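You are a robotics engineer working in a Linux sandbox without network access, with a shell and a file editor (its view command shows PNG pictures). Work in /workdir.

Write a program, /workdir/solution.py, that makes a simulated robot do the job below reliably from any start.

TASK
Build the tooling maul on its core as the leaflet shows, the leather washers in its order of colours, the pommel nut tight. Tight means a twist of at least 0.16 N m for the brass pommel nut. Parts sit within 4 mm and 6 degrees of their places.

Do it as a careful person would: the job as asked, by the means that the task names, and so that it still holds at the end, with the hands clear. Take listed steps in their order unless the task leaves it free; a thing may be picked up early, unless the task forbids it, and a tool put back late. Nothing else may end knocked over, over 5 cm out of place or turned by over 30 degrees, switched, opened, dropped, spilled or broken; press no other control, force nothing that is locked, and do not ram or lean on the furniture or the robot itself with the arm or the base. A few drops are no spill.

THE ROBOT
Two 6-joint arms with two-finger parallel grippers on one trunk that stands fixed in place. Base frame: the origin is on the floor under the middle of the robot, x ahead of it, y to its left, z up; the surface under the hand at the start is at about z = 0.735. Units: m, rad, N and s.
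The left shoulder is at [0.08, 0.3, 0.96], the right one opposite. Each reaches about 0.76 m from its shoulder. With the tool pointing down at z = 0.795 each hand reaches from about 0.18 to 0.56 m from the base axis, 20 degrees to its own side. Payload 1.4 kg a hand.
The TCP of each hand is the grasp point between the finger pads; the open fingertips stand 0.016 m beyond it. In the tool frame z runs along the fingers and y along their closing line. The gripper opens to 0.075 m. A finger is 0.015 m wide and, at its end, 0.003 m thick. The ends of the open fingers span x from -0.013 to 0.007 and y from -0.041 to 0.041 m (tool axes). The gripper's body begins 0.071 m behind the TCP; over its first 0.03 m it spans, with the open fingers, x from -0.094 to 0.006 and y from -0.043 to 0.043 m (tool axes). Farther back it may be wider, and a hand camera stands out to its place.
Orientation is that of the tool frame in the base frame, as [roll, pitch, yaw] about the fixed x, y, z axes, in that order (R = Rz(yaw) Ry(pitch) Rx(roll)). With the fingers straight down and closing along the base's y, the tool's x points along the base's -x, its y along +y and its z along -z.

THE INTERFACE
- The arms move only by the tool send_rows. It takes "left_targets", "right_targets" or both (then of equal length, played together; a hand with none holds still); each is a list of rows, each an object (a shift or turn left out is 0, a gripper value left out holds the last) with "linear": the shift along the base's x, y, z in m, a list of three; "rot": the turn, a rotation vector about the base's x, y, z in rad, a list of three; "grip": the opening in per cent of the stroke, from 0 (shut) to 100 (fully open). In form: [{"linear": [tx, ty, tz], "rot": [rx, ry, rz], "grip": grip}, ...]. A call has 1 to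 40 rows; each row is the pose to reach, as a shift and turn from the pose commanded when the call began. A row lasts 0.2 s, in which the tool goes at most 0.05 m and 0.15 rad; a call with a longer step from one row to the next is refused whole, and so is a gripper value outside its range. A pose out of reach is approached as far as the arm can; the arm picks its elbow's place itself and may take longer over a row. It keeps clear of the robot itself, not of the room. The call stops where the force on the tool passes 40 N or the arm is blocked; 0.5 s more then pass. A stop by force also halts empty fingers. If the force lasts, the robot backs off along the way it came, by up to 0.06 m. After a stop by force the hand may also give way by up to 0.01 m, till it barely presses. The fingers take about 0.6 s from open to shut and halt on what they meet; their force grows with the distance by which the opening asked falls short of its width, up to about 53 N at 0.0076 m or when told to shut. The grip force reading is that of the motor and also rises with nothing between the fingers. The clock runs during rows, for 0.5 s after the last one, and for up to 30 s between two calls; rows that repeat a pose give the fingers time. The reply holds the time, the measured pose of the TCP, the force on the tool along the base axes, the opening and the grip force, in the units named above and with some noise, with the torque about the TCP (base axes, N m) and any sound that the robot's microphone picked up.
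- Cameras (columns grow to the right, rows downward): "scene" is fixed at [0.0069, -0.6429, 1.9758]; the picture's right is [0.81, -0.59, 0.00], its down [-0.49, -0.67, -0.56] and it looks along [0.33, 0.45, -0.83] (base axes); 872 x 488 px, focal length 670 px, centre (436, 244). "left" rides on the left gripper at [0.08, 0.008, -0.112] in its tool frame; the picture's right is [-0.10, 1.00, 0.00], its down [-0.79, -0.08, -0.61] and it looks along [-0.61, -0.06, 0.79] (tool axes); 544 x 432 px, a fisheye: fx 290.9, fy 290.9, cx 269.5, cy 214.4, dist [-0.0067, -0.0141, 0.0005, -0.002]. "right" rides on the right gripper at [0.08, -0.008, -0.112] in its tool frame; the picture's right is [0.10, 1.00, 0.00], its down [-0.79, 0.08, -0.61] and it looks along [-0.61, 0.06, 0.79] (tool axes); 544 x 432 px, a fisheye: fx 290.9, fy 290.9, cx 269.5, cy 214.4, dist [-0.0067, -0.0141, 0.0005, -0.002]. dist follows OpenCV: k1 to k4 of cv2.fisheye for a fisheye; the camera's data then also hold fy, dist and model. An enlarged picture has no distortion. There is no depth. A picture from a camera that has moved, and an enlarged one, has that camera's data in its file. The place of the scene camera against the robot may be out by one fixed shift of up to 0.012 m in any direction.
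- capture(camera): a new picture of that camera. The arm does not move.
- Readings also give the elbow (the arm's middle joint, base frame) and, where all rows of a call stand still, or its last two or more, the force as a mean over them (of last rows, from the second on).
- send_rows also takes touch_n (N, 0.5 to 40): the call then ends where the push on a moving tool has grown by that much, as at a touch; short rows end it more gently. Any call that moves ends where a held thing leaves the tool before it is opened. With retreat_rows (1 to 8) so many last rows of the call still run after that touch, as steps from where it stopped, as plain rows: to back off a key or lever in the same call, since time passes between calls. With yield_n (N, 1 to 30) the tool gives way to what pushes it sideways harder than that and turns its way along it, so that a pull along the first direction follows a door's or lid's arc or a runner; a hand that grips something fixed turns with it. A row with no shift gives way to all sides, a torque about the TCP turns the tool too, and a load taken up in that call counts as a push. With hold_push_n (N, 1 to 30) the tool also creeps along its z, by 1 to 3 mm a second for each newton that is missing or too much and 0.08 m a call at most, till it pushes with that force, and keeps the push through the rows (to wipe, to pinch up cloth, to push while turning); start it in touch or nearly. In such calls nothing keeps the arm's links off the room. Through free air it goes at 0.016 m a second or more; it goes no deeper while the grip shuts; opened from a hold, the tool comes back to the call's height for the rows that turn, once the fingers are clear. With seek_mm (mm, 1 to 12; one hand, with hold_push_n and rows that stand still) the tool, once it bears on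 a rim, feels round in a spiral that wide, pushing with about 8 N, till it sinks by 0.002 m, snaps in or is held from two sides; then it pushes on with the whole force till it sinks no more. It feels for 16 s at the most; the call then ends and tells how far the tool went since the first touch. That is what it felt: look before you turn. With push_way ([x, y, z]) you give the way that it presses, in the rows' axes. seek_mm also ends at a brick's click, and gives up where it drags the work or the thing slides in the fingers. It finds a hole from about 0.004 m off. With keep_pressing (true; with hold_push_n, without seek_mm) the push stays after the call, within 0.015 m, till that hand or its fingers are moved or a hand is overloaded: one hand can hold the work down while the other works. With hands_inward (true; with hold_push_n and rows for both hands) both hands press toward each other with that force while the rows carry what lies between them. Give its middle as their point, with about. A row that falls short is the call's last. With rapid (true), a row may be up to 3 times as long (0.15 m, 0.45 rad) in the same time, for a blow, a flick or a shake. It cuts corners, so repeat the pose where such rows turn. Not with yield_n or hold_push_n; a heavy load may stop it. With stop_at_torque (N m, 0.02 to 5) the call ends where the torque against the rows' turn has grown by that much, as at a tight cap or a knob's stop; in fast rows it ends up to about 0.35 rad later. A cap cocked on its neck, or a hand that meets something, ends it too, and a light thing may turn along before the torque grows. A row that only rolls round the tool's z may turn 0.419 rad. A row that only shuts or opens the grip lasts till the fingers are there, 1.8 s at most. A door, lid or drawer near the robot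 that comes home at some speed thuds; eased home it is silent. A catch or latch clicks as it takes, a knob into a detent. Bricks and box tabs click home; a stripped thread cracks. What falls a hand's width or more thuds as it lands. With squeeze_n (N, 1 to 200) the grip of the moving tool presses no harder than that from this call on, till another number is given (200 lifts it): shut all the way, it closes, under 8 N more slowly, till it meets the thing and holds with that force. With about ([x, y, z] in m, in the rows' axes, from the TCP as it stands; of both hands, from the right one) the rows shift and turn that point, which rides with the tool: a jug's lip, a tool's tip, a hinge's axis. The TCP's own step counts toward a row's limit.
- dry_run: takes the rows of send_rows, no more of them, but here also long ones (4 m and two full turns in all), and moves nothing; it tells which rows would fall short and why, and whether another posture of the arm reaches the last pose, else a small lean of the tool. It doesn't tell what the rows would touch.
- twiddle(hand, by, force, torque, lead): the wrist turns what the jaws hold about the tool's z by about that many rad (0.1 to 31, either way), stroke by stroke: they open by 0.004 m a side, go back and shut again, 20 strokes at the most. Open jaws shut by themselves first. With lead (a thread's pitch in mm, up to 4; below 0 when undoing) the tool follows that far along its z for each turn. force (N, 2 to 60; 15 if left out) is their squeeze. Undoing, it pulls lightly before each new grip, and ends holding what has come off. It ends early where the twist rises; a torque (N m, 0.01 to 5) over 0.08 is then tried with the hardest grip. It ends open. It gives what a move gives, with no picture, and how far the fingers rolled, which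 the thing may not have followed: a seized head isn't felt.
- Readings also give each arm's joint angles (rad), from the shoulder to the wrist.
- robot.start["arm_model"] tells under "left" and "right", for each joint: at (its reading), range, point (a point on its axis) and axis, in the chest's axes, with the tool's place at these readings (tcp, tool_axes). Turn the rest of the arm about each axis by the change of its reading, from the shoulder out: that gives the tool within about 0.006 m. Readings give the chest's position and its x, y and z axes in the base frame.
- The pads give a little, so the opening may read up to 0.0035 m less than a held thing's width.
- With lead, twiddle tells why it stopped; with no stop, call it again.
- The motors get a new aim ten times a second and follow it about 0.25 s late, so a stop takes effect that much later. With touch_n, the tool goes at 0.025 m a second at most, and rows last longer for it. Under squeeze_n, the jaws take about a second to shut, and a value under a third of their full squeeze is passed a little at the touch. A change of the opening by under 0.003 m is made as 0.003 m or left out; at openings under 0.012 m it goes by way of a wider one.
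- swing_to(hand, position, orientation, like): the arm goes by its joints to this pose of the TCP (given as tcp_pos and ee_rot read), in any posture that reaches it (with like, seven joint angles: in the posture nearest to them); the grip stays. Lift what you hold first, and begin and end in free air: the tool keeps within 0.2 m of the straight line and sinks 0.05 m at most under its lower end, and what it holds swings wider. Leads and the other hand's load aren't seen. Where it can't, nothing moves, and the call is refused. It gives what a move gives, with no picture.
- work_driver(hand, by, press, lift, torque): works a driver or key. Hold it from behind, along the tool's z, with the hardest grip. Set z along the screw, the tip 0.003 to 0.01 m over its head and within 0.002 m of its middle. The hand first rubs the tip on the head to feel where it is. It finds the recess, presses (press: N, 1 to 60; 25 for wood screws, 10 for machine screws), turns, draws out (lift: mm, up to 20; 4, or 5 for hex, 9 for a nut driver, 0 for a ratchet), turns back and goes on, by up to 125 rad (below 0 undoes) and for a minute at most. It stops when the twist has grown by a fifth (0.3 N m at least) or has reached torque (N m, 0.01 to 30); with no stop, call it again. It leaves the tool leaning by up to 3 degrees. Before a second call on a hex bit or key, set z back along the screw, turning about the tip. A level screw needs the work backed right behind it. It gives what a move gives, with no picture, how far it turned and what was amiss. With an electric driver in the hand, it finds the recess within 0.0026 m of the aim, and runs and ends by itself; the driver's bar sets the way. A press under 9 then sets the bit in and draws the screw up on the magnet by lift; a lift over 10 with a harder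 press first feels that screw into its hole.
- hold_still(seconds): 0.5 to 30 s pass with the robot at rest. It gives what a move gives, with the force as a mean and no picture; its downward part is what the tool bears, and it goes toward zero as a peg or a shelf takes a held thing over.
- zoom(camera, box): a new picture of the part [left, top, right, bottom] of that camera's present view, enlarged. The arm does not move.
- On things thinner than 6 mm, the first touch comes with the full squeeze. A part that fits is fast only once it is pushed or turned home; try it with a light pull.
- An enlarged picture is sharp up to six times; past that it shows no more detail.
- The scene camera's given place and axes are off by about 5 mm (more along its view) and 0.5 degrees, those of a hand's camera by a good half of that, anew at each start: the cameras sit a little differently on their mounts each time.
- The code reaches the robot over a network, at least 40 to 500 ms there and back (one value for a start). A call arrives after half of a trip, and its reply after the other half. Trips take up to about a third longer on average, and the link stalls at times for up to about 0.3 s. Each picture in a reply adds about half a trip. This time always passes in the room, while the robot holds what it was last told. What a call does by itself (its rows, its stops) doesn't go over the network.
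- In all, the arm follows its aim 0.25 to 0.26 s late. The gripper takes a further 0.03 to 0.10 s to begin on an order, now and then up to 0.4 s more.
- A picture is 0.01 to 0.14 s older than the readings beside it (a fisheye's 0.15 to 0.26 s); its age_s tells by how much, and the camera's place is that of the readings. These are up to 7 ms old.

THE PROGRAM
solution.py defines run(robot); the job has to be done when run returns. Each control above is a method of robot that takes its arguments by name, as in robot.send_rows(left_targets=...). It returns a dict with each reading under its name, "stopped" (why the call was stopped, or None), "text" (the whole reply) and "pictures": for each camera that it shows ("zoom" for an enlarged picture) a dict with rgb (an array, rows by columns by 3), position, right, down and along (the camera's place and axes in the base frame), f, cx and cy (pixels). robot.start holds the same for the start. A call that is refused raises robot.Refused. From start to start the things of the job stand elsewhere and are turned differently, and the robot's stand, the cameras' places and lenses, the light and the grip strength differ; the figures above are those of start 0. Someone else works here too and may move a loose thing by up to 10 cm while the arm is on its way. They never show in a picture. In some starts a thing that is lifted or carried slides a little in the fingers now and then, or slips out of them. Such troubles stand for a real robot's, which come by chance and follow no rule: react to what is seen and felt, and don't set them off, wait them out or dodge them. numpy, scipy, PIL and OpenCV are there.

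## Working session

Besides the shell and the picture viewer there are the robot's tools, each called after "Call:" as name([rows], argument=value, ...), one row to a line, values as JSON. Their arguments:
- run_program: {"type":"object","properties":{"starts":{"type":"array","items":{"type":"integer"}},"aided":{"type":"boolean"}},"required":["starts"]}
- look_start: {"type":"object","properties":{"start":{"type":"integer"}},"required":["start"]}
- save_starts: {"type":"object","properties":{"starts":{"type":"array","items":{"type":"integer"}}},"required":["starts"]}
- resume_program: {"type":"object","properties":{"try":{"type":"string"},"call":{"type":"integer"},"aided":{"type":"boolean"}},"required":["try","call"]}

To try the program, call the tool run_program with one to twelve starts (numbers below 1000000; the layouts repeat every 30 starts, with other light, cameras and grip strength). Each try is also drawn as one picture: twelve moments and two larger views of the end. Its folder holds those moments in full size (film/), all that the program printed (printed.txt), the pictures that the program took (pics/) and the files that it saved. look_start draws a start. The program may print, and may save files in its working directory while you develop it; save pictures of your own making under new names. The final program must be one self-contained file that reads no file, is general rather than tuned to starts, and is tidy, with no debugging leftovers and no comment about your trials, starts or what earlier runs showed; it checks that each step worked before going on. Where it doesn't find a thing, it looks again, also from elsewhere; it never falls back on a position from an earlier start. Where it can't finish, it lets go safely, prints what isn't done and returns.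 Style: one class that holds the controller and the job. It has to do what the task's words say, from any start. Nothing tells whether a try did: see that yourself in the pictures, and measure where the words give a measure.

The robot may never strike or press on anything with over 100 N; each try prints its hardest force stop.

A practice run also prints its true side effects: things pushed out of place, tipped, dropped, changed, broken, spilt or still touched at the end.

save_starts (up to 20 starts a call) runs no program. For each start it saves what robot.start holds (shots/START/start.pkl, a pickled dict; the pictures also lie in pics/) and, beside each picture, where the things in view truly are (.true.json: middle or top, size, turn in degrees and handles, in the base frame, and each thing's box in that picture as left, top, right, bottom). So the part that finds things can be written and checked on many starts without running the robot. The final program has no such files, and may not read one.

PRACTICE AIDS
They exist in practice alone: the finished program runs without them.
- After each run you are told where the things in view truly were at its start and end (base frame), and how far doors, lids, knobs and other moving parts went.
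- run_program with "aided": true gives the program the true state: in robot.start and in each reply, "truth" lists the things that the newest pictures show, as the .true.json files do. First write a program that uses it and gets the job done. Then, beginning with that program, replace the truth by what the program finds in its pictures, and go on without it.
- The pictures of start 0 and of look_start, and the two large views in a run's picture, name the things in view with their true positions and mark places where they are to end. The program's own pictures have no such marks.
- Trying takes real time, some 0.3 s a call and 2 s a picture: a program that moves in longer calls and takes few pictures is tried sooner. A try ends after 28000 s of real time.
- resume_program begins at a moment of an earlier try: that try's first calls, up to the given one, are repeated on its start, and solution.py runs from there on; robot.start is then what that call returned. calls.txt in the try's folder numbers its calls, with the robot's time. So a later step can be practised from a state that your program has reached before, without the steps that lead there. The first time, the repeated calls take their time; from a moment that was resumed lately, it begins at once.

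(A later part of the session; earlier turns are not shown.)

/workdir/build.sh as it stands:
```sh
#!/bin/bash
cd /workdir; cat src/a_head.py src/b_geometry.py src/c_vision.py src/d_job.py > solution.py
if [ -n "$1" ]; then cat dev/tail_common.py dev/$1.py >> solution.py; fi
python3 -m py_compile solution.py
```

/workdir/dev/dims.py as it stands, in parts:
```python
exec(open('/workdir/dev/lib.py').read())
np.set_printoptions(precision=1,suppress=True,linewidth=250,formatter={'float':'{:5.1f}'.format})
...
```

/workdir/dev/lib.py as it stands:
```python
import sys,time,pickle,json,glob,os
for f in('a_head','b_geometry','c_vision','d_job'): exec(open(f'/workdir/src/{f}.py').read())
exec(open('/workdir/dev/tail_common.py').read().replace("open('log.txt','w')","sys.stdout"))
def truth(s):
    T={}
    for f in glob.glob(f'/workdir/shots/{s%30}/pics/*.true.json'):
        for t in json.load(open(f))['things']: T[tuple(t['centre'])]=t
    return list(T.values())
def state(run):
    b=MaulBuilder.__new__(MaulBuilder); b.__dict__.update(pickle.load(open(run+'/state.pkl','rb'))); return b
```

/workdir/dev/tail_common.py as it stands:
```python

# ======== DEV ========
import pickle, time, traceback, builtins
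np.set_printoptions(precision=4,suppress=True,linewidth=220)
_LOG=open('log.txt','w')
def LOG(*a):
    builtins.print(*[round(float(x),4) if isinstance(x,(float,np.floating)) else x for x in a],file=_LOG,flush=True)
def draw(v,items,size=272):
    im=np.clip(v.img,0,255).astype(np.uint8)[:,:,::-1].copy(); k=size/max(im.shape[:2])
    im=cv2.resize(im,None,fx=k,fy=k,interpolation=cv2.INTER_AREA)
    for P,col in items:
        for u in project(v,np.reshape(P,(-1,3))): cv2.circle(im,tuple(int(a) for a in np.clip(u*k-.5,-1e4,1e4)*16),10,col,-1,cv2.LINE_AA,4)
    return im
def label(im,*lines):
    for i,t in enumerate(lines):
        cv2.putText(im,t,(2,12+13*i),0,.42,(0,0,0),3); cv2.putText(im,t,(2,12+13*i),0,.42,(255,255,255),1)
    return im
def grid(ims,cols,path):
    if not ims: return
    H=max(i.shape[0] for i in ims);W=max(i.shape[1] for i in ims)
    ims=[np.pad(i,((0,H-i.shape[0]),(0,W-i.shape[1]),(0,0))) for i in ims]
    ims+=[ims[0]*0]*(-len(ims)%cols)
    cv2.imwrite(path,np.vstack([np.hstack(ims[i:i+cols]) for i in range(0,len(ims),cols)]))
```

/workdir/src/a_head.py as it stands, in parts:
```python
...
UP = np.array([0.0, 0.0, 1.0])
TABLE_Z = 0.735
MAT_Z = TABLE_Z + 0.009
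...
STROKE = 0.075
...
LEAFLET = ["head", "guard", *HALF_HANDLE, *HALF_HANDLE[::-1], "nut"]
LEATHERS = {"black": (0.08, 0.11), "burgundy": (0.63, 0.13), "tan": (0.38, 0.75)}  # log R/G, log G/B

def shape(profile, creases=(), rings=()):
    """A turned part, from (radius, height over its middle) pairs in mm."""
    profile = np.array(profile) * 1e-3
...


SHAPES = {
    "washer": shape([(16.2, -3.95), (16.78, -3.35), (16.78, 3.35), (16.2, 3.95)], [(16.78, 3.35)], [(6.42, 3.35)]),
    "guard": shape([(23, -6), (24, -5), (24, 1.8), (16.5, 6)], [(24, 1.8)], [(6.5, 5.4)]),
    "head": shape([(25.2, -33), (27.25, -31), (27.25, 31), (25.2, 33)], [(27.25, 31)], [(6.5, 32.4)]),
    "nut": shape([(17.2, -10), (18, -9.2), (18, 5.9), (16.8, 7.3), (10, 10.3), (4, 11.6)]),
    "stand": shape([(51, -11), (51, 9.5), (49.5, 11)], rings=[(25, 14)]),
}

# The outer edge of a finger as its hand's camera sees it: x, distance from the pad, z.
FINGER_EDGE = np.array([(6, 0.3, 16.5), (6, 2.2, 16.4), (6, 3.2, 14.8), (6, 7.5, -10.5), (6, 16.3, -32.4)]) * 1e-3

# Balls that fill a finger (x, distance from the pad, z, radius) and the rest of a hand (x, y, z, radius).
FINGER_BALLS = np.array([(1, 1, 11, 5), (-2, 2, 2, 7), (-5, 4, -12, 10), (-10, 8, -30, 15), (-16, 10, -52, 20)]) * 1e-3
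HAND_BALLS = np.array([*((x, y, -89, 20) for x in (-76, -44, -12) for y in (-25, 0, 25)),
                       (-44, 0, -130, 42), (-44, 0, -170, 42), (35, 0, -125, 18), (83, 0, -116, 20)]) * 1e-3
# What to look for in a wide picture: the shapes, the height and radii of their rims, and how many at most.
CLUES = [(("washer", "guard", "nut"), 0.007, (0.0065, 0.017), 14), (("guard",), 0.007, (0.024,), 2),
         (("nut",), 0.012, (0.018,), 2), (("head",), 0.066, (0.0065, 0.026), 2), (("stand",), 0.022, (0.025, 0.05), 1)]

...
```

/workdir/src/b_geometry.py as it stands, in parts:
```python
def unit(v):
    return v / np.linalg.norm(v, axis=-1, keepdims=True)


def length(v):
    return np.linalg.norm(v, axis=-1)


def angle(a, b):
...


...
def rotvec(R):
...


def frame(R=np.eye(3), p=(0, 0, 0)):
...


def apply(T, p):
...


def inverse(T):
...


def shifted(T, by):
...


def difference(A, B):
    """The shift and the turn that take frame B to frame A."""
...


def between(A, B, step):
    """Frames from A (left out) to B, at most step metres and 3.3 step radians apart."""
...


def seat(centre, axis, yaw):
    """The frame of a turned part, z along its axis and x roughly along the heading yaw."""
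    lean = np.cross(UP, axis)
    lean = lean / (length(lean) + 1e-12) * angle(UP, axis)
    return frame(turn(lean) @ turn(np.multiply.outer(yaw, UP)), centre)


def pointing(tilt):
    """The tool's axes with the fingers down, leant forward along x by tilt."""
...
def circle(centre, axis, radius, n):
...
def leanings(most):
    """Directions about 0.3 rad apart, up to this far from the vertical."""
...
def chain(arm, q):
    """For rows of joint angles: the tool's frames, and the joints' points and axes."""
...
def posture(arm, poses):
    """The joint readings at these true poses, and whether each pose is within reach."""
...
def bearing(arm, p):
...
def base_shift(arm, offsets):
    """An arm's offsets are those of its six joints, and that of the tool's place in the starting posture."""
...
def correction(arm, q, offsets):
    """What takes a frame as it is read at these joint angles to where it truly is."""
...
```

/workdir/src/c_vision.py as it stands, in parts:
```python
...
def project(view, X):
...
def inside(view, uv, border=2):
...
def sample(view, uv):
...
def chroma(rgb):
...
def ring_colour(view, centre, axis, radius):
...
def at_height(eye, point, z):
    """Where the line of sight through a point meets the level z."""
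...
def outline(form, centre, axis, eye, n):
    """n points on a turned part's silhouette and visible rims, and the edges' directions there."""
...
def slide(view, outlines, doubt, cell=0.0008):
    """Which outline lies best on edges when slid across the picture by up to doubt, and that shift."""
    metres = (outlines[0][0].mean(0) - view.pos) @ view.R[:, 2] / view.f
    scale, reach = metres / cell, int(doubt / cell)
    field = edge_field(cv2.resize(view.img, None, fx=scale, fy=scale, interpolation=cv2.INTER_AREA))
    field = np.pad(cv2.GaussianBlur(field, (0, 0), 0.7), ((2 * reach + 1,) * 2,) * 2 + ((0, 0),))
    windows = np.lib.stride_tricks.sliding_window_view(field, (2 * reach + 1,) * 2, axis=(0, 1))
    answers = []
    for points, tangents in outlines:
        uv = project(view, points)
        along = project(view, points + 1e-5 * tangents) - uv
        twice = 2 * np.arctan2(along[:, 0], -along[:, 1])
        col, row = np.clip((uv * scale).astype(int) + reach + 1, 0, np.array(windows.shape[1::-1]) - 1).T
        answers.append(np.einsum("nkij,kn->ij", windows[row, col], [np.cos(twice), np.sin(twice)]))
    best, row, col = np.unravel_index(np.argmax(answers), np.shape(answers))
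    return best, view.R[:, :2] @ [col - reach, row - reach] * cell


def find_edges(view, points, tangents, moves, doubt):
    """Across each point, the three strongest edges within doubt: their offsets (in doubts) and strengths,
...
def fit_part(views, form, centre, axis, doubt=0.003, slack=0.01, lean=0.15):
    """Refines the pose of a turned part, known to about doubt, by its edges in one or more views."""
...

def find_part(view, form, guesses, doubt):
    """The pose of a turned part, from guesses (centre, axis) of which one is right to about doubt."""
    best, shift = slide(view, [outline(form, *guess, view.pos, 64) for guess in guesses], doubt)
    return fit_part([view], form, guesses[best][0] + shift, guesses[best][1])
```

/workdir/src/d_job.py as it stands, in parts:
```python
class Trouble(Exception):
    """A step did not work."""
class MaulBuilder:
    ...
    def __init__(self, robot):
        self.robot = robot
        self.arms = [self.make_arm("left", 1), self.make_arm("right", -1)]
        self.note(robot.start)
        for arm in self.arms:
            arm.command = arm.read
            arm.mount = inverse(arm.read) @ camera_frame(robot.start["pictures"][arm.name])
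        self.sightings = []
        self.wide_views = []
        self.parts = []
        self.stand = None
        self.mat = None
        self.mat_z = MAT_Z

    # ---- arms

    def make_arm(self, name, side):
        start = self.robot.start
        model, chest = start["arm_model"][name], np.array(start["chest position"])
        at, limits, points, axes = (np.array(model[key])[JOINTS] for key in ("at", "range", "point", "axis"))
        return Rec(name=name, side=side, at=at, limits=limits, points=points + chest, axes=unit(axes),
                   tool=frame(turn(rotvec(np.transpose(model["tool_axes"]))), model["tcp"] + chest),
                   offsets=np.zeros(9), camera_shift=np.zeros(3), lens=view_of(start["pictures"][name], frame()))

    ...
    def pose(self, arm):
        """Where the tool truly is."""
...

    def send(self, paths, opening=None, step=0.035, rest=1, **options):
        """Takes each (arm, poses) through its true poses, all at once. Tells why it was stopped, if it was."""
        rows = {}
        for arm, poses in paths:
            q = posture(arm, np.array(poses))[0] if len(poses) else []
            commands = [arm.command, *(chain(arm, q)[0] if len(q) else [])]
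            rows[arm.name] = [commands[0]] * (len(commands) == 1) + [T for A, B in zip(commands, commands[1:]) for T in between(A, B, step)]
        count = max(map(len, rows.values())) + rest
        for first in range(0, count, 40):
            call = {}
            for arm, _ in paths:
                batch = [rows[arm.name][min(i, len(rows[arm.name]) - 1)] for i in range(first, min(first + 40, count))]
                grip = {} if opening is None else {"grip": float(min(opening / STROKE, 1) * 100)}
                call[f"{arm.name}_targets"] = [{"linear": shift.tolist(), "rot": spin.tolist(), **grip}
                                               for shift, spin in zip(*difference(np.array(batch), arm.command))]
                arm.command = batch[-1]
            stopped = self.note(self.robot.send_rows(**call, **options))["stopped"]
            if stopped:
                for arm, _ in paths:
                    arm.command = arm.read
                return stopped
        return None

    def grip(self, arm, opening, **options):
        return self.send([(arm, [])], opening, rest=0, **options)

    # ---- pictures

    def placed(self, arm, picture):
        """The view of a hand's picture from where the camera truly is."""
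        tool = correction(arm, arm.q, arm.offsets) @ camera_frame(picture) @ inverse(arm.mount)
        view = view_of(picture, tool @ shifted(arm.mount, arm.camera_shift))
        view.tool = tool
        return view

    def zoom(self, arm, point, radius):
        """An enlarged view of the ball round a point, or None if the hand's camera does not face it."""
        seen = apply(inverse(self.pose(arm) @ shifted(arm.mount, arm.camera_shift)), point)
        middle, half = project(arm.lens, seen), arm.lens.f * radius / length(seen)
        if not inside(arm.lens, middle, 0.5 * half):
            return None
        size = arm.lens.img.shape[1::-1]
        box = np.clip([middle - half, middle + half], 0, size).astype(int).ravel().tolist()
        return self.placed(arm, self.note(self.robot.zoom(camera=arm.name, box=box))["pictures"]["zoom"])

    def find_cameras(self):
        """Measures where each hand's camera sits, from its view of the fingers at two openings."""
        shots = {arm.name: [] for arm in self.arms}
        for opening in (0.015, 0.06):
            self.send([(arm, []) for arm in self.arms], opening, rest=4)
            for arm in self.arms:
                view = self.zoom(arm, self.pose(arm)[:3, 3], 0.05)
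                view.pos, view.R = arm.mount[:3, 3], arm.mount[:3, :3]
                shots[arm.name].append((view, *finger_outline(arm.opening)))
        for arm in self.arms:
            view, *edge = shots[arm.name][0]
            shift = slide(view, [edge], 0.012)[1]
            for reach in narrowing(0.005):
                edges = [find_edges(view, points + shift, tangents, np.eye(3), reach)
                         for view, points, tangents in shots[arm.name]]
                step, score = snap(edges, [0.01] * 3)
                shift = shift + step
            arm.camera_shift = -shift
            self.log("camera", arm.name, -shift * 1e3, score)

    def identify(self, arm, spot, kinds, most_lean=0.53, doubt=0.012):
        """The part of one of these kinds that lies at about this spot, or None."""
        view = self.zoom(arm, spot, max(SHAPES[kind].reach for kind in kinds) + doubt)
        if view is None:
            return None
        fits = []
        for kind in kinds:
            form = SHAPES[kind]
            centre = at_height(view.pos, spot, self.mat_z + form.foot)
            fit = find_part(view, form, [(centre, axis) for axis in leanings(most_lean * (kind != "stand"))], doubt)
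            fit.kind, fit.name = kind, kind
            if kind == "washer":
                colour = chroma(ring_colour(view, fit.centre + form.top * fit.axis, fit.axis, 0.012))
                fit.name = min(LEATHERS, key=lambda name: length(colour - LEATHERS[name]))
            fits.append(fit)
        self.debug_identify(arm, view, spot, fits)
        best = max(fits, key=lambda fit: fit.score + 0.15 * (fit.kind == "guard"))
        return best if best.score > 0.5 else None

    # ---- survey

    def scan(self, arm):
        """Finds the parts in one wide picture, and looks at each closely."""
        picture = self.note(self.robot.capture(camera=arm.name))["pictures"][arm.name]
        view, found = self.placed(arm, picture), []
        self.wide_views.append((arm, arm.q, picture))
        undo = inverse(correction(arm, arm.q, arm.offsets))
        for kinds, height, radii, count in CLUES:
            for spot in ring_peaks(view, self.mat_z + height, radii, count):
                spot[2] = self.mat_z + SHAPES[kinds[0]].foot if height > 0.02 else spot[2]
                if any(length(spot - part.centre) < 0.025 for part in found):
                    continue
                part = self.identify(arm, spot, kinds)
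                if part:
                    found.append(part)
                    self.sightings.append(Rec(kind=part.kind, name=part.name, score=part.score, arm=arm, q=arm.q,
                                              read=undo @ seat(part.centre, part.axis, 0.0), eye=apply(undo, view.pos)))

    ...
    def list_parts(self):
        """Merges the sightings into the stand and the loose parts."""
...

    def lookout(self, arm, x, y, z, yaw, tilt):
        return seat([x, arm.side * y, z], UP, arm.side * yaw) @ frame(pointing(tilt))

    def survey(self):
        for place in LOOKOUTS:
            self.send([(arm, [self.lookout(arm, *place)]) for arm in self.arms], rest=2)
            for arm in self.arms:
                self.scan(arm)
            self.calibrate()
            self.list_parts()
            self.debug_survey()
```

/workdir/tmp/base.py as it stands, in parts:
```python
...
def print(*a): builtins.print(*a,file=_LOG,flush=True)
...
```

View /workdir/tmp/z.png

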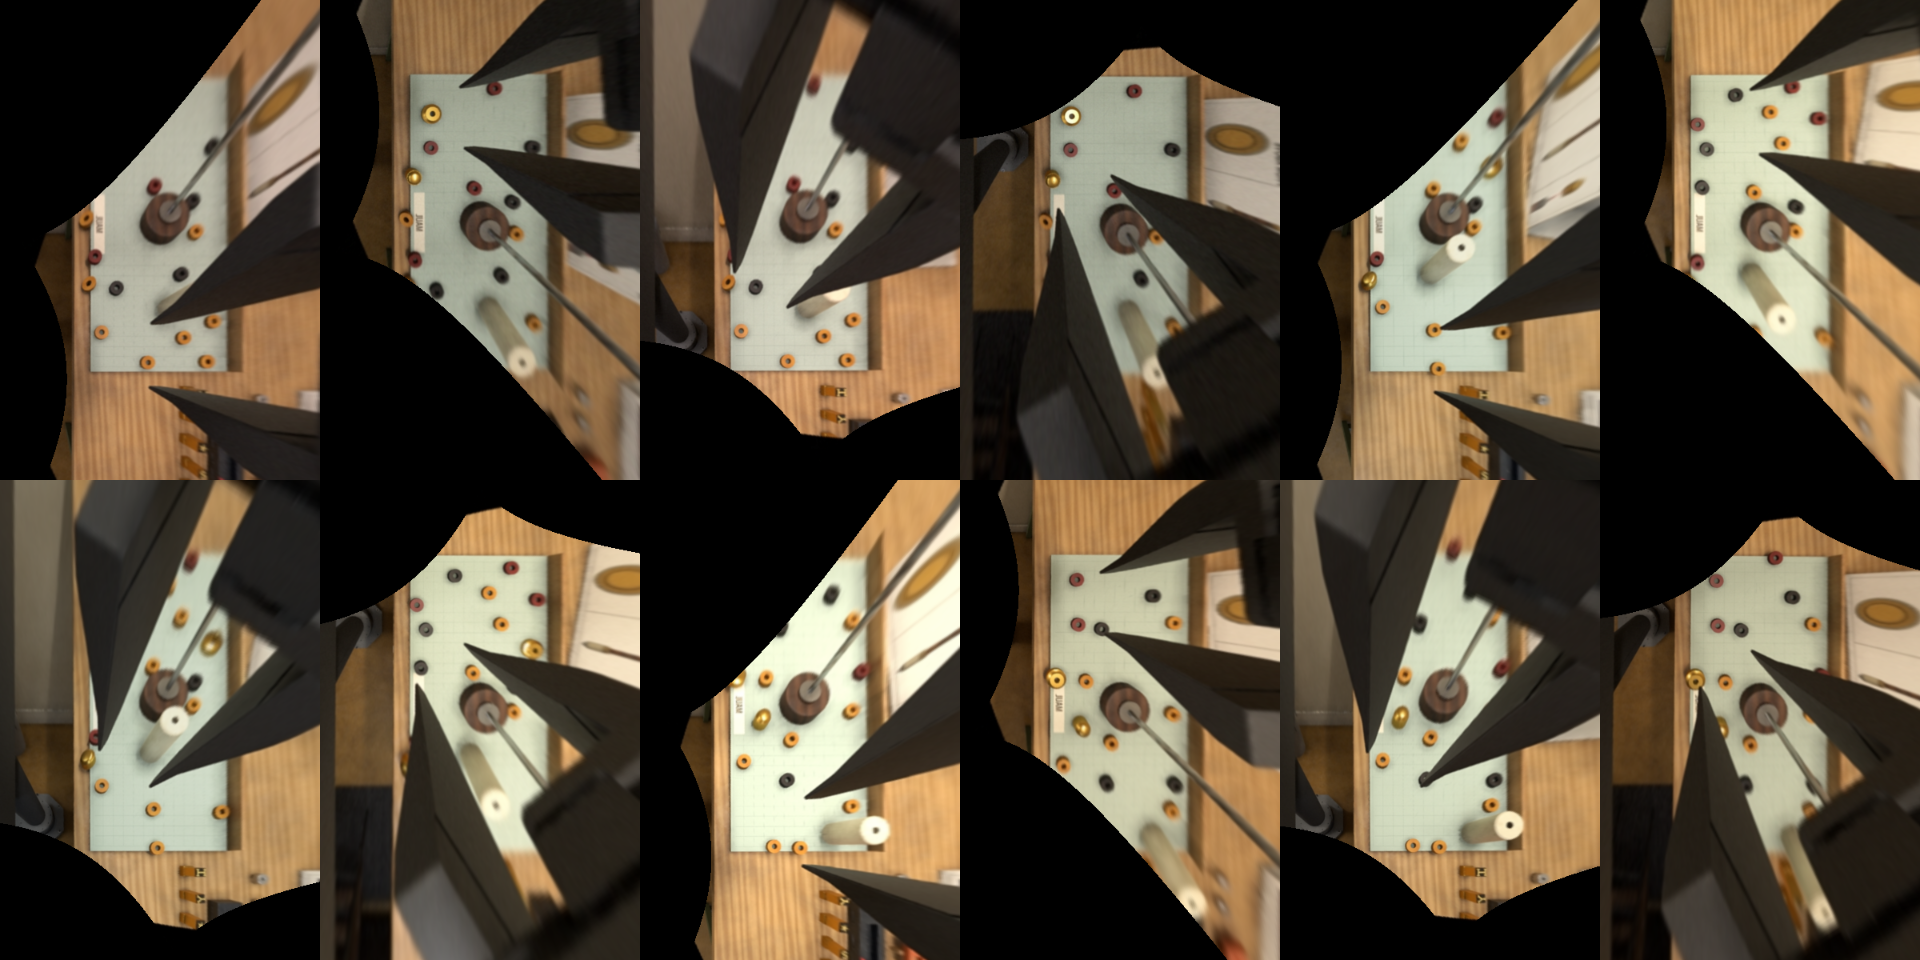

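```bash
cd /workdir; python3 - <<'E'
p='/workdir/src/a_head.py'; s=open(p).read()
i=s.index('SHAPES = {'); j=s.index('# The outer edge of a finger')
s=s[:i]+'''SHAPES = {
    "washer": shape([(16.15, -4), (16.75, -3.4), (16.75, 3.4), (16.15, 4)], [(16.75, 3.4)], [(6.43, 3.4)]),
    "guard": shape([(23, -6), (24, -5), (24, 1.9), (16.8, 6)], [(24, 1.9)], [(16.8, 6), (6.47, 5.6)]),
    "head": shape([(25.5, -33), (27.5, -31), (27.5, 31), (25.5, 33)], [(27.5, 31)], [(6.4, 32.6)]),
    "nut": shape([(17.2, -11), (18, -10.2), (18, 4.9), (16.8, 6.2), (10, 9.4), (4, 10.7)], [(17.4, 5.6)]),
    "stand": shape([(51.5, -9.7), (51.5, 8.7), (50.5, 9.7)], rings=[(25, 14.4)]),
}
FLANGE_TOP = 0.0241
CORE_TOP = 0.25

'''+s[j:]
s=s.replace('''FINGER_BALLS = np.array([(1, 1, 11, 5), (-2, 2, 2, 7), (-5, 4, -12, 10), (-10, 8, -30, 15), (-16, 10, -52, 20)]) * 1e-3''','''FINGER_BALLS = np.array([(3.5, 1.5, 14, 2.2), (-1.5, 1.5, 14, 2.2), (-1, 2, 4, 6.5), (-4, 4, -12, 10),
                         (-10, 8, -30, 15), (-16, 10, -52, 20)]) * 1e-3''')
s=s.replace('''LEATHERS = {"black": (0.08, 0.11), "burgundy": (0.63, 0.13), "tan": (0.38, 0.75)}  # log R/G, log G/B''','''LEATHERS = ("black", "burgundy", "tan")

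# log R/G and log G/B of each part's top
COLOURS = {"black": (0.08, 0.11), "burgundy": (0.63, 0.13), "tan": (0.38, 0.75),
           "guard": (0.22, 0.75), "nut": (0.27, 0.82), "head": (0.1, 0.18), "stand": (0.1, 0.12)}''')
open(p,'w').write(s)

p='/workdir/src/c_vision.py'; s=open(p).read()
i=s.index('def find_part')
s=s[:i]+'''def find_part(view, form, guesses, doubt):
    """The pose of a turned part, from guesses (centre, axis) of which one is right to about doubt.

    The first guess is the likeliest, and is always tried."""
    scores, shifts = slide(view, [outline(form, *guess, view.pos, 64) for guess in guesses], doubt)
    tried = dict.fromkeys([0, *np.argsort(-scores)[:2]])
    fits = [fit_part([view], form, guesses[i][0] + shifts[i], guesses[i][1]) for i in tried]
    return max(fits, key=lambda fit: fit.score)


def shows_hole(view, form, fit):
    radius, height = form.rings[-1]
    points = circle(fit.centre + height * fit.axis, fit.axis, radius, 32)
    offset, strength, _ = find_edges(view, points, unit(np.cross(fit.axis, points - fit.centre)), [UP], 0.0008)
    return (strength * (np.abs(offset) < 0.6)).max(1).mean() > 0.4

'''
s=s.replace('''    """Which outline lies best on edges when slid across the picture by up to doubt, and that shift."""''','''    """How well each outline lies on edges when slid across the picture by up to doubt, and its best shift."""''')
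s=s.replace('''    best, row, col = np.unravel_index(np.argmax(answers), np.shape(answers))
    return best, view.R[:, :2] @ [col - reach, row - reach] * cell
''','''    answers = np.reshape(answers, (len(outlines), -1))
    row, col = np.divmod(answers.argmax(1), 2 * reach + 1)
    return answers.max(1), np.c_[col - reach, row - reach] @ view.R[:, :2].T * cell
''')
open(p,'w').write(s)

p='/workdir/src/b_geometry.py'; s=open(p).read()
s+='''
def tool_poses(arm, q):
    """Where the tool truly is at rows of joint readings."""
    return shifted(chain(arm, q + arm.offsets[:6])[0], base_shift(arm, arm.offsets))


def hand_balls(opening):
    finger = FINGER_BALLS + [0, opening / 2, 0, 0]
    return np.vstack([finger, finger * [1, -1, 1, 1], HAND_BALLS])


def distance_outside(*overs):
    """The distance from a box or post, given by how far a point lies beyond each of its faces."""
    overs = np.stack(np.broadcast_arrays(*overs), -1)
    return length(np.maximum(overs, 0)) + np.minimum(overs.max(-1), 0)

'''
open(p,'w').write(s)

p='/workdir/src/d_job.py'; s=open(p).read()
s=s.replace("shift = slide(view, [edge], 0.012)[1]","shift = slide(view, [edge], 0.012)[1][0]")
s=s.replace("        self.mat_z = MAT_Z\n","        self.mat_z = MAT_Z\n        self.built = []\n")
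s=s.replace("offsets=np.zeros(9), camera_shift","offsets=np.zeros(9), load=None, camera_shift")
i=s.index('    def send(self'); j=s.index('    # ---- pictures')
s=s[:i]+'''    def send(self, paths, opening=None, step=0.035, rest=1, **options):
        """Takes each (arm, poses) through its true poses, all at once. Tells why it was stopped, if it was."""
        rows = {}
        for arm, poses in paths:
            stops = [arm.command, *(chain(arm, posture(arm, np.array(poses))[0])[0] if len(poses) else [arm.command])]
            rows[arm.name] = np.vstack([between(A, B, step) for A, B in zip(stops, stops[1:])])
        count = max(map(len, rows.values())) + rest
        grip = {} if opening is None else {"grip": float(min(opening / STROKE, 1) * 100)}
        for first in range(0, count, 40):
            call = {}
            for arm, _ in paths:
                batch = rows[arm.name].take(range(first, min(first + 40, count)), axis=0, mode="clip")
                call[f"{arm.name}_targets"] = [{"linear": shift.tolist(), "rot": spin.tolist(), **grip}
                                               for shift, spin in zip(*difference(batch, arm.command))]
                arm.command = batch[-1]
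            stopped = self.note(self.robot.send_rows(**call, **options))["stopped"]
            self.debug_send(paths, stopped)
            if stopped:
                for arm, _ in paths:
                    arm.command = arm.read
                return stopped
        return None

    def grip(self, arm, opening, **options):
        return self.send([(arm, [])], opening, rest=0, **options)

    # ---- keeping clear

    def stack_top(self):
        return self.mat_z + FLANGE_TOP + sum(part.form.foot + part.form.top for part in self.built)

    def posts(self, but):
        """The things on the mat as upright cylinders: x, y, radius, top."""
        posts = []
        for part in self.parts:
            if part is not but:
                sine = np.sin(angle(part.axis, UP))
                posts.append([*part.centre[:2], part.form.radius + part.form.top * sine + 0.001,
                              part.centre[2] + part.form.top + part.form.radius * sine + 0.001])
        if self.stand:
            stand = self.stand.centre[:2]
            posts += [[*stand, 0.053, self.mat_z + FLANGE_TOP], [*stand, 0.009, self.mat_z + CORE_TOP + 0.002]]
            posts += [[*stand, part.form.radius + 0.001, part.centre[2] + part.form.top] for part in self.built]
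        return np.reshape(posts, (-1, 4))

    def room(self, arm, poses, opening, but=None, load=None):
        """For each pose: the room that the arm has (below 0 where it would touch or cannot reach) and the joints."""
        q, reachable = posture(arm, poses)
        joints = chain(arm, q + arm.offsets[:6])[1] + base_shift(arm, arm.offsets)
        balls = hand_balls(opening)
        if load:
            balls = np.vstack([balls, [*inverse(load.hold)[:3, 3], load.form.reach]])
        forearm = np.linspace(joints[:, 2], joints[:, 3], 8, axis=1)
        points = np.concatenate([apply(poses[:, None], balls[:, :3]), forearm], axis=1)
        radii = np.r_[balls[:, 3], [0.045] * 8]
        posts = self.posts(but)
        gaps = distance_outside(length(points[:, :, None, :2] - posts[:, :2]) - posts[:, 2],
                                points[:, :, None, 2] - posts[:, 3]).min(-1, initial=1)
        if self.mat:
            ahead, aside, _ = np.moveaxis(apply(inverse(self.mat.frame), points), -1, 0)
            beyond, beside, z = ahead - self.mat.half[0], np.abs(aside) - self.mat.half[1], points[..., 2]
            rail = distance_outside(-beyond, z - self.mat_z - 0.027)
            leaflet = distance_outside(0.035 - beyond, z - self.mat_z - 0.3)
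            others = distance_outside(0.03 - beside, z - self.mat_z - 0.035)
            gaps = np.min([gaps, rail, leaflet, others], axis=0)
            ground = np.minimum(distance_outside(np.abs(ahead) - self.mat.half[0], beside, z - self.mat_z), z - TABLE_Z)
        else:
            ground = points[..., 2] - self.mat_z
        ground = np.where((radii < 0.008) & (ground > radii - 0.001), 1, ground)
        return np.where(reachable, (np.minimum(gaps, ground) - radii).min(1), -1), q

    def station(self, arm, heading, radius, z, tilt):
        """A pose that faces away from the arm's own base."""
        facing = seat([*arm.points[0, :2], z], UP, heading)
        return facing @ frame(pointing(tilt), [radius, 0, 0])

    def route(self, arm, goal, opening):
        """True poses that take the arm to the goal with room to spare, or None."""
        start = self.pose(arm)
        ends = [T[:3, 3] for T in (start, goal)]
        over = [shifted(T, UP * max(0.87 - T[2, 3], 0.02)) for T in (start, goal)]
        back = [self.station(arm, bearing(arm, p), 0.3, max(p[2], 0.9), 0.5) for p in ends]
        ways = [[], over[:1], over[1:], over, back[1:], back[:1], [over[0], back[1]], [back[0], over[1]], back,
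                [over[0], *back], [*back, over[1]], [over[0], *back, over[1]]]
        need = min(0.012, 0.8 * self.room(arm, np.array([start, goal]), opening, load=arm.load)[0].min() - 0.001)
        for way in ways:
            stops, reachable = posture(arm, np.array([*way, goal]))
            if reachable.all():
                stops = [arm.q, *stops]
                q = np.vstack([np.linspace(a, b, int(np.abs(b - a).max() / 0.03) + 2)[1:] for a, b in zip(stops, stops[1:])])
                poses = tool_poses(arm, q)
                if self.room(arm, poses, opening, load=arm.load)[0].min() >= need:
                    return thinned(poses, 0.03)
        return None

    def travel(self, *goals):
        """Takes each (arm, pose) there through free air."""
        paths = [(arm, self.route(arm, goal, arm.opening)) for arm, goal in goals]
        if any(path is None for _, path in paths):
            raise Trouble("found no free way for an arm")
        stopped = self.send(paths, rest=2)
        if stopped:
            raise Trouble(f"an arm was stopped on its way: {stopped}")

'''+s[j:]
i=s.index('    def identify(self'); j=s.index('    # ---- survey')
s=s[:i]+'''    def recognise(self, view, kind, guesses, doubt):
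        """The part of this kind that the view shows near one of the guesses (centre, axis), or None."""
        form = SHAPES[kind]
        guesses = [(centre, axis) for centre, axis in guesses if angle(axis, view.pos - centre) < 1.3]
        if not guesses:
            return None
        fit = find_part(view, form, guesses, doubt)
        colour = chroma(ring_colour(view, fit.centre + form.top * fit.axis, fit.axis, 0.012))
        name = min(LEATHERS, key=lambda leather: length(colour - COLOURS[leather])) if kind == "washer" else kind
        holed = kind in ("nut", "stand") or shows_hole(view, form, fit)
        self.debug_fit(view, kind, name, fit, colour, holed)
        if fit.score < 0.42 or not holed or length(colour - COLOURS[name]) > 0.35:
            return None
        return Rec(kind=kind, name=name, form=form, centre=fit.centre, axis=fit.axis, score=fit.score)

    def identify(self, arm, spot, kinds, doubt=0.012):
        """The first of these kinds of part that lies at about this spot, or None."""
        view = self.zoom(arm, spot, max(SHAPES[kind].reach for kind in kinds) + doubt)
        for kind in kinds if view else ():
            centre = at_height(view.pos, spot, self.mat_z + SHAPES[kind].foot)
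            part = self.recognise(view, kind, [(centre, axis) for axis in leanings(0.53 * (kind != "stand"))], doubt)
            if part and length(part.centre - centre) < 0.04:
                return part
        return None

'''+s[j:]
s=s.replace('''    def lookout(self''','''    def find_mat(self):
        """The mat's rectangle, from where the wide pictures show the colour that lies round the stand."""
        cell, steps = 0.003, np.arange(-170, 171)
        plane = np.dstack([*np.meshgrid(steps * cell, steps * cell), 0 * np.add.outer(steps, steps)])
        near = length(plane) < 0.12
        plane += [*self.stand.centre[:2], self.mat_z]
        votes = np.zeros(plane.shape[:2])
        for arm, q, picture in self.wide_views:
            view = self.placed(arm, picture, q)
            uv = project(view, plane)
            rgb = sample(view, uv)
            lit = inside(view, uv) & (rgb.mean(2) > 80) & (length(plane - view.pos) < 2.2 * (view.pos[2] - self.mat_z))
            if (lit & near).sum() > 0.4 * near.sum():
                alike = lit & (length(chroma(rgb) - np.median(chroma(rgb)[lit & near], axis=0)) < 0.06)
                labels = cv2.connectedComponents(cv2.morphologyEx(np.uint8(alike), cv2.MORPH_OPEN, np.ones((3, 3))))[1]
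                votes += np.isin(labels, labels[near]) & (labels > 0)
        points = plane[votes > 0][:, :2]
        if len(points) < 5000:
            raise Trouble("did not see the mat")
        yaw = np.radians(cv2.minAreaRect(np.float32(points))[2] + 45) % (np.pi / 2) - np.pi / 4
        facing = seat(np.zeros(3), UP, yaw)
        low, high = np.percentile(points @ facing[:2, :2], [0.3, 99.7], axis=0)
        self.mat = Rec(frame=facing @ frame(p=[*(low + high) / 2, self.mat_z]), half=(high - low) / 2 + 0.002)

    def lookout(self''')
s=s.replace('''    def placed(self, arm, picture):
        """The view of a hand's picture from where the camera truly is."""
        tool = correction(arm, arm.q, arm.offsets)''','''    def placed(self, arm, picture, q):
        """The view of a hand's picture from where the camera truly was."""
        tool = correction(arm, q, arm.offsets)''')
s=s.replace('''        return self.placed(arm, self.note(self.robot.zoom(camera=arm.name, box=box))["pictures"]["zoom"])''','''        reply = self.note(self.robot.zoom(camera=arm.name, box=box))
        return self.placed(arm, reply["pictures"]["zoom"], arm.q)''')
s=s.replace("view, found = self.placed(arm, picture), []","view, found = self.placed(arm, picture, arm.q), []")
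s=s.replace(", eye=apply(undo, view.pos)))","))")
s=s.replace("for opening in (0.015, 0.06):","for opening in (0.06, 0.015):").replace("view, *edge = shots[arm.name][0]","view, *edge = shots[arm.name][-1]")
s=s.replace('''            self.list_parts()
            self.debug_survey()
''','''            self.list_parts()
            self.debug_survey()
        self.find_mat()
''')
open(p,'w').write(s)

p='/workdir/src/b_geometry.py'; s=open(p).read()
s=s.replace('''def seat(centre''','''def thinned(poses, step):
    """Some of a row of frames, the last among them, about step metres or 3.3 step radians apart."""
    shift, spin = difference(poses[1:], poses[:-1])
    way = np.r_[0, np.cumsum(np.maximum(length(shift), length(spin) / 3.3))]
    kept = [len(poses) - 1]
    while kept[-1] > 0:
        kept.append(min(np.searchsorted(way, way[kept[-1]] - step), kept[-1] - 1))
    return poses[kept[::-1]]


def seat(centre''')
open(p,'w').write(s)
p='/workdir/src/a_head.py'; s=open(p).read()
s=s.replace('''CLUES = [(("washer", "guard", "nut"), 0.007, (0.0065, 0.017), 14), (("guard",), 0.007, (0.024,), 2),
         (("nut",), 0.012, (0.018,), 2),''','''CLUES = [(("guard",), 0.009, (0.0065, 0.017, 0.024), 1), (("guard", "washer", "nut"), 0.007, (0.0065, 0.017), 14),
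         (("guard", "washer", "nut"), 0.012, (0.018,), 2),''')
open(p,'w').write(s)
E
cat >> dev/tail_common.py <<'E'
class Dev(MaulBuilder):
    VERB=True
    def log(s,*a): LOG(*a)
    def pic(s,im):
        if not hasattr(s,'ims'): s.ims=[]
        s.ims.append(im); return len(s.ims)-1
    def flush(s,name,cols=12):
        grid(getattr(s,'ims',[]),cols,name+'.jpg'); s.ims=[]
    def debug_fit(s,view,kind,name,f,colour,holed):
        ok=f.score>.42 and holed and length(colour-COLOURS[name])<.35; n=-1
        if f.score>.33: n=s.pic(label(draw(view,[(outline(SHAPES[kind],f.centre,f.axis,view.pos,40)[0],(0,255,0) if ok else (0,0,255))],160),f'{len(getattr(s,"ims",[]))} {name} {f.score:.2f} {"H"*int(holed)}'))
        if n>=0: LOG('fit',n,name,'OK' if ok else '--',f.centre.round(4),f'{f.score:.2f} z{(f.centre[2]-SHAPES[kind].foot-s.mat_z)*1e3:.1f} t{np.degrees(angle(f.axis,UP)):.1f}',colour.round(2),holed)
    def debug_survey(s):
        LOG('calib',*[np.r_[np.degrees(a.offsets[:6]),a.offsets[6:]*1e3].round(1) for a in s.arms],s.mat_z,len(s.parts),s.stand and s.stand.centre,'cpu',round(time.process_time(),1))
    def note(s,r):
        s.last=r
        if r is not s.robot.start: s.calls=getattr(s,'calls',0)+1
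        return super().note(r)
    def debug_send(s,paths,stopped):
        for arm,_ in paths:
            d=difference(arm.read,arm.command)
            if s.VERB or stopped: LOG('  send',s.calls,arm.name[0],s.pose(arm)[:3,3].round(4),'err',(d[0]*1e3).round(1),np.degrees(d[1]).round(1),'F',arm.force,'M',s.last[arm.name+'_wrist_torque'],'w',arm.opening,'t',s.last['time_s'],stopped or '')
        if stopped: LOG(s.last['text'][:300])
    def save(s,name='state.pkl'):
        d={k:v for k,v in s.__dict__.items() if k not in('robot','ims','last')}
        pickle.dump(d,open(name,'wb'))
    @classmethod
    def load(c,robot,path):
        s=c.__new__(c); s.__dict__.update(pickle.load(open(path,'rb'))); s.robot=robot; s.note(robot.start); return s
def guarded(b,f):
    try: f()
    except Exception: LOG(traceback.format_exc()); print(traceback.format_exc()[-300:])
    b.flush('ids'); b.save('end.pkl')
E
cat > dev/t_survey.py <<'E'
def run(robot):
    b=Dev(robot)
    def job():
        b.find_cameras(); b.survey(); b.save(); LOG('calls',b.calls)
        LOG('mat',b.mat.frame[:3,3],np.degrees(rotvec(b.mat.frame[:3,:3])),b.mat.half,b.stand.centre)
        for p in b.parts: LOG(p.name,p.centre,round(np.degrees(angle(p.axis,UP)),1),p.score,p.n)
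        top=np.r_[b.stand.centre[:2],b.mat_z+CORE_TOP]
        def st(a,back,dz,t): return b.station(a,bearing(a,top),length((top-a.points[0])[:2])-back,top[2]+dz,t)
        L,R=b.arms; b.flush('ids0')
        b.send([(a,[]) for a in b.arms],.075)
        V=[]
        for W,O in((L,R),(R,L)):
            b.travel((W,st(W,.11,.02,.78)),(O,st(O,.11,.02,.78)))
            b.travel((W,st(W,.006,.03,.78)))
            for a in(W,O): V.append(b.zoom(a,top-UP*.012,.03))
            V.append(b.zoom(O,apply(b.pose(W),[0,0,-.05]),.13)); V[-1].W=b.pose(W)
        pickle.dump((top,V),open('rod.pkl','wb'))
    guarded(b,job)
E
./build.sh t_survey
```

```text
(no output)
```

Call:
run_program(starts=[6])

```text
start 6: the program ran to its end; ended at 93 s after 241 calls; force stops 0; side effects: none; picture: runs/012_start6/film.png
truly, at the start (base frame, m): cream maul head middle [0.476, 0.082, 0.777], turned -59.0 degrees; brass guard middle [0.624, -0.181, 0.75], turned 149.0 degrees; black leather washer middle [0.351, -0.134, 0.748], turned -22.0 degrees; burgundy leather washer middle [0.573, -0.381, 0.748], turned 137.0 degrees; tan leather washer middle [0.489, 0.32, 0.748], turned 23.0 degrees; tan leather washer middle [0.548, -0.242, 0.748], turned 158.0 degrees; tan leather washer middle [0.478, -0.123, 0.748], turned -13.0 degrees; burgundy leather washer middle [0.34, -0.289, 0.748], turned -103.0 degrees; black leather washer middle [0.582, -0.086, 0.748], turned 132.0 degrees; tan leather washer middle [0.578, -0.028, 0.748], turned 66.0 degrees; tan leather washer middle [0.48, 0.225, 0.748], turned 163.0 degrees; black leather washer middle [0.363, -0.228, 0.748], turned -142.0 degrees; burgundy leather washer middle [0.637, -0.303, 0.748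], turned 179.0 degrees; tan leather washer middle [0.647, 0.232, 0.748], turned 178.0 degrees; tan leather washer middle [0.518, -0.319, 0.748], turned 60.0 degrees; tan leather washer middle [0.353, 0.168, 0.748], turned -48.0 degrees
truly, at the end (base frame, m): cream maul head middle [0.476, 0.082, 0.777], turned -59.0 degrees; brass guard middle [0.624, -0.181, 0.75], turned 149.0 degrees; black leather washer middle [0.351, -0.134, 0.748], turned -22.0 degrees; burgundy leather washer middle [0.573, -0.381, 0.748], turned 137.0 degrees; tan leather washer middle [0.489, 0.32, 0.748], turned 23.0 degrees; tan leather washer middle [0.548, -0.242, 0.748], turned 158.0 degrees; tan leather washer middle [0.478, -0.123, 0.748], turned -13.0 degrees; burgundy leather washer middle [0.34, -0.289, 0.748], turned -103.0 degrees; black leather washer middle [0.582, -0.086, 0.748], turned 132.0 degrees; tan leather washer middle [0.578, -0.028, 0.748], turned 66.0 degrees; tan leather washer middle [0.48, 0.225, 0.748], turned 163.0 degrees; black leather washer middle [0.363, -0.228, 0.748], turned -142.0 degrees; burgundy leather washer middle [0.637, -0.303, 0.748], turned 179.0 degrees; tan leather washer middle [0.647, 0.232, 0.748], turned 178.0 degrees; tan leather washer middle [0.518, -0.319, 0.748], turned 60.0 degrees; tan leather washer middle [0.353, 0.168, 0.748], turned -48.0 degrees
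```

```bash
cd /workdir; grep -v '^fit' runs/012_start6/log.txt | cut -c1-200 | tail -48; cat > tmp/v.py <<'E'
exec(open('/workdir/dev/lib.py').read())
top,V=pickle.load(open('runs/012_start6/rod.pkl','rb'))
ims=[]
for i,v in enumerate(V):
    if i%3<2:
        side=unit(np.cross(UP,top-v.pos)); u=np.arange(-.015,.015,.00006); z=np.arange(.008,-.032,-.00006)
        P=top+u[None,:,None]*side+z[:,None,None]*UP
        im=np.clip(sample(v,project(v,P)),0,255).astype(np.uint8)[:,:,::-1].copy()
        for k in range(-30,6,5): y=int((8-k)/.06); cv2.line(im,(0,y),(60,y),(0,0,255)); cv2.putText(im,str(k),(0,y),0,.4,0)
        for k in(-6,-5,0,5,6): x=int((15+k)/.06); cv2.line(im,(x,0),(x,40),(0,0,255)); cv2.line(im,(x,640),(x,667),(0,0,255))
        ims.append(im)
    else:
        B=hand_balls(.075); P=np.vstack([circle(apply(v.W,b[:3]),unit(v.pos-apply(v.W,b[:3])),b[3],30) for b in B])
        v.img=255*(v.img/255)**.6
        ims.append(draw(v,[(P,(0,255,0))],667)[::-1,::-1])
grid(ims,3,'tmp/z.png')
E
python3 tmp/v.py
```

```text
camera right [ 1.2591 -1.5909 -0.0182] 0.6501
  send 7 l [0.3294 0.2993 0.9308] err [-0.6 -0.7  0.8] [-0.1  0.3 -0.2] F [3.2 0.5 1. ] M [-0.05, 0.02, -0.01] w 0.015 t 6.3 
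  send 7 r [ 0.3303 -0.3001  0.9301] err [ 0.3 -0.1  0.1] [0.1 0.2 0.2] F [ 1.6  0.4 -0.2] M [0.02, 0.05, 0.0] w 0.0154 t 6.3 
calib [ 0.  -0.  -0.  -0.5 -0.3  0.4 -0.1 -0.   0.2] [-0.   0.1 -0.  -0.9 -0.7  3.5  0.1  0.   1.9] 0.7438 15 None cpu 4.0
  send 46 l [0.3312 0.2508 0.9304] err [1.2 0.8 0.4] [ 0.2 -0.3  0.4] F [ 1.5 -0.4  0.3] M [0.0, -0.03, 0.01] w 0.015 t 19.8 
  send 46 r [ 0.33   -0.2504  0.9305] err [ 0.  -0.4  0.5] [ 0.  -0.1 -0.2] F [ 2.9 -0.4  0.8] M [-0.03, -0.04, -0.04] w 0.0154 t 19.8 
calib [-0.  -0.3  0.  -0.3  0.9  5.4 -0.6  0.   0.8] [-0.1 -0.8  0.1 -0.2  0.1  6.8  0.6 -0.   3.7] 0.7436 19 None cpu 7.2
  send 81 l [0.33   0.3003 0.8703] err [-0.   0.4  0.3] [ 0.4  0.4 -0.1] F [ 2.8  0.7 -0.4] M [0.04, 0.05, -0.02] w 0.015 t 31.4 
  send 81 r [ 0.3294 -0.3009  0.8698] err [-0.5 -0.8 -0.2] [-0.5  0.2  0.2] F [0.  0.2 1.2] M [-0.09, 0.02, 0.03] w 0.0154 t 31.4 
calib [ 0.2 -0.2  0.9 -1.   0.9  5.4 -0.9 -0.4  0.9] [ 0.  -0.5  1.2 -1.6  0.1  6.8  0.9  0.4  3.5] 0.7436 19 None cpu 10.7
  send 120 l [0.4999 0.2994 0.9014] err [-0.2 -0.6  1.4] [-0.1 -0.   0.5] F [-4.6  1.  -0.5] M [-0.07, -0.01, 0.02] w 0.015 t 43.9 
  send 120 r [ 0.5011 -0.2999  0.9008] err [1.  0.2 0.8] [ 0.4 -0.3  0.1] F [-4.4 -0.9  0.2] M [0.07, 0.0, -0.02] w 0.0154 t 43.9 
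calib [ 0.1 -0.3  0.6 -0.7  0.9  5.4 -0.3 -0.5  1.3] [ 0.1  0.3  0.4 -1.5  0.2  7.1  0.3  0.5  1.9] 0.7437 19 [ 0.5    -0.0444  0.7541] cpu 14.4
  send 158 l [0.3798 0.1389 0.9794] err [-0.2 -1.1 -0.6] [-0.  -0.1 -0.2] F [ 3.9 -1.   1.8] M [-0.01, 0.04, -0.05] w 0.015 t 56.9 
  send 158 r [ 0.3803 -0.1394  0.979 ] err [ 0.3  0.6 -1. ] [ 0.2 -0.2  0.4] F [3.6 1.7 0.4] M [0.05, 0.01, 0.06] w 0.0154 t 56.9 
calib [ 0.4 -0.2  0.2 -0.3  1.   5.6 -0.3 -0.3  1.2] [ 0.3  0.3  0.1 -1.2  0.2  7.3  0.3  0.3  1.8] 0.7437 19 [ 0.5001 -0.0432  0.7553] cpu 17.9
  send 195 l [0.4487 0.3589 0.8806] err [-1.2 -1.1  0.6] [-0.1  0.2 -0.3] F [-4.4 -1.3 -0.4] M [-0.04, 0.03, -0.04] w 0.015 t 69.7 
  send 195 r [ 0.4496 -0.3596  0.8817] err [-0.4  0.4  1.7] [ 0.4 -0.1  0.2] F [-3.4 -0.2 -0.6] M [0.02, -0.02, 0.03] w 0.0154 t 69.7 
calib [ 0.4 -0.3  0.4 -0.4  1.   5.6 -0.4 -0.3  1.4] [ 0.3  0.3  0.2 -1.2  0.2  7.2  0.4  0.3  1.8] 0.7437 19 [ 0.5001 -0.0432  0.7555] cpu 21.5
calls 230
mat [ 0.4971 -0.0417  0.7437] [0. 0. 0.] [0.173  0.3695] [ 0.5001 -0.0432  0.7555]
tan [0.3533 0.1688 0.7478] 0.2 0.8647 4
tan [0.49   0.3202 0.7473] 0.1 0.8587 6
burgundy [0.3398 0.0492 0.7476] 0.2 0.8381 7
burgundy [ 0.3401 -0.2897  0.7479] 0.0 0.8264 3
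tan [0.4807 0.2254 0.7474] 0.1 0.8189 6
tan [ 0.5187 -0.319   0.7475] 0.0 0.816 5
tan [ 0.4785 -0.1234  0.7476] 0.2 0.7914 7
burgundy [ 0.5738 -0.3806  0.7476] 0.1 0.781 6
guard [ 0.6258 -0.1803  0.7495] 0.2 0.7778 3
black [ 0.3515 -0.1341  0.7477] 0.1 0.7322 6
black [ 0.4344 -0.3617  0.7476] 0.2 0.7286 4
tan [ 0.5482 -0.242   0.7478] 0.1 0.7229 5
black [ 0.3628 -0.2287  0.7479] 0.3 0.7214 3
head [0.4768 0.0819 0.7766] 0.2 0.7185 4
burgundy [ 0.6382 -0.3029  0.7473] 0.0 0.7136 6
tan [ 0.5785 -0.0281  0.7479] 0.1 0.694 6
tan [0.6473 0.2324 0.7469] 0.2 0.6872 4
black [ 0.5836 -0.0852  0.7465] 0.1 0.6774 5
nut [0.3187 0.1053 0.7514] 26.2 0.5781 2
  send 231 l [0.4482 0.3586 0.8796] err [-1.5 -1.3 -0.6] [ 0.   0.2 -0.3] F [ 3.4 -0.5  0. ] M [-0.03, 0.02, -0.05] w 0.0749 t 81.4 
  send 231 r [ 0.4494 -0.3598  0.8811] err [-0.8  0.2  1.1] [ 0.2 -0.   0.1] F [-0.6 -0.1  0.9] M [0.01, 0.02, 0.02] w 0.0745 t 81.4 
  send 232 l [0.416  0.0314 1.0091] err [ 2.5  7.  -4.5] [1.2 0.5 1.5] F [ 6.1  0.3 -0.7] M [-0.14, 0.27, 0.09] w 0.0745 t 85.2 
  send 232 r [ 0.4032 -0.0991  1.0137] err [-1.9 -0.4  0. ] [-0.   0.2  0.1] F [1.3 0.3 2. ] M [0.33, -0.27, 0.14] w 0.0745 t 85.2 
  send 233 l [ 0.4965 -0.0394  1.0261] err [1.1 0.2 2.4] [-0.1 -0.3  0.5] F [ 0.6 -1.   1.4] M [0.02, -0.01, -0.01] w 0.0749 t 87.3 
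  send 237 r [ 0.4003 -0.0966  1.0125] err [-4.6  2.1 -1.2] [-0.2  0.6  1.9] F [-1.9  0.3  0.7] M [0.21, -0.33, 0.3] w 0.0745 t 89.9 
  send 237 l [0.4203 0.0282 1.0138] err [6.7 3.8 0.1] [ 0.4 -0.6  2.3] F [ 5.9 -0.9  1.2] M [-0.11, 0.24, 0.1] w 0.0749 t 89.9 
  send 238 r [ 0.4918 -0.0475  1.0217] err [-3.  -1.2 -1.9] [-0.5  0.5  0.7] F [3.1 1.6 2.6] M [-0.04, 0.14, 0.06] w 0.0745 t 92.0 
```

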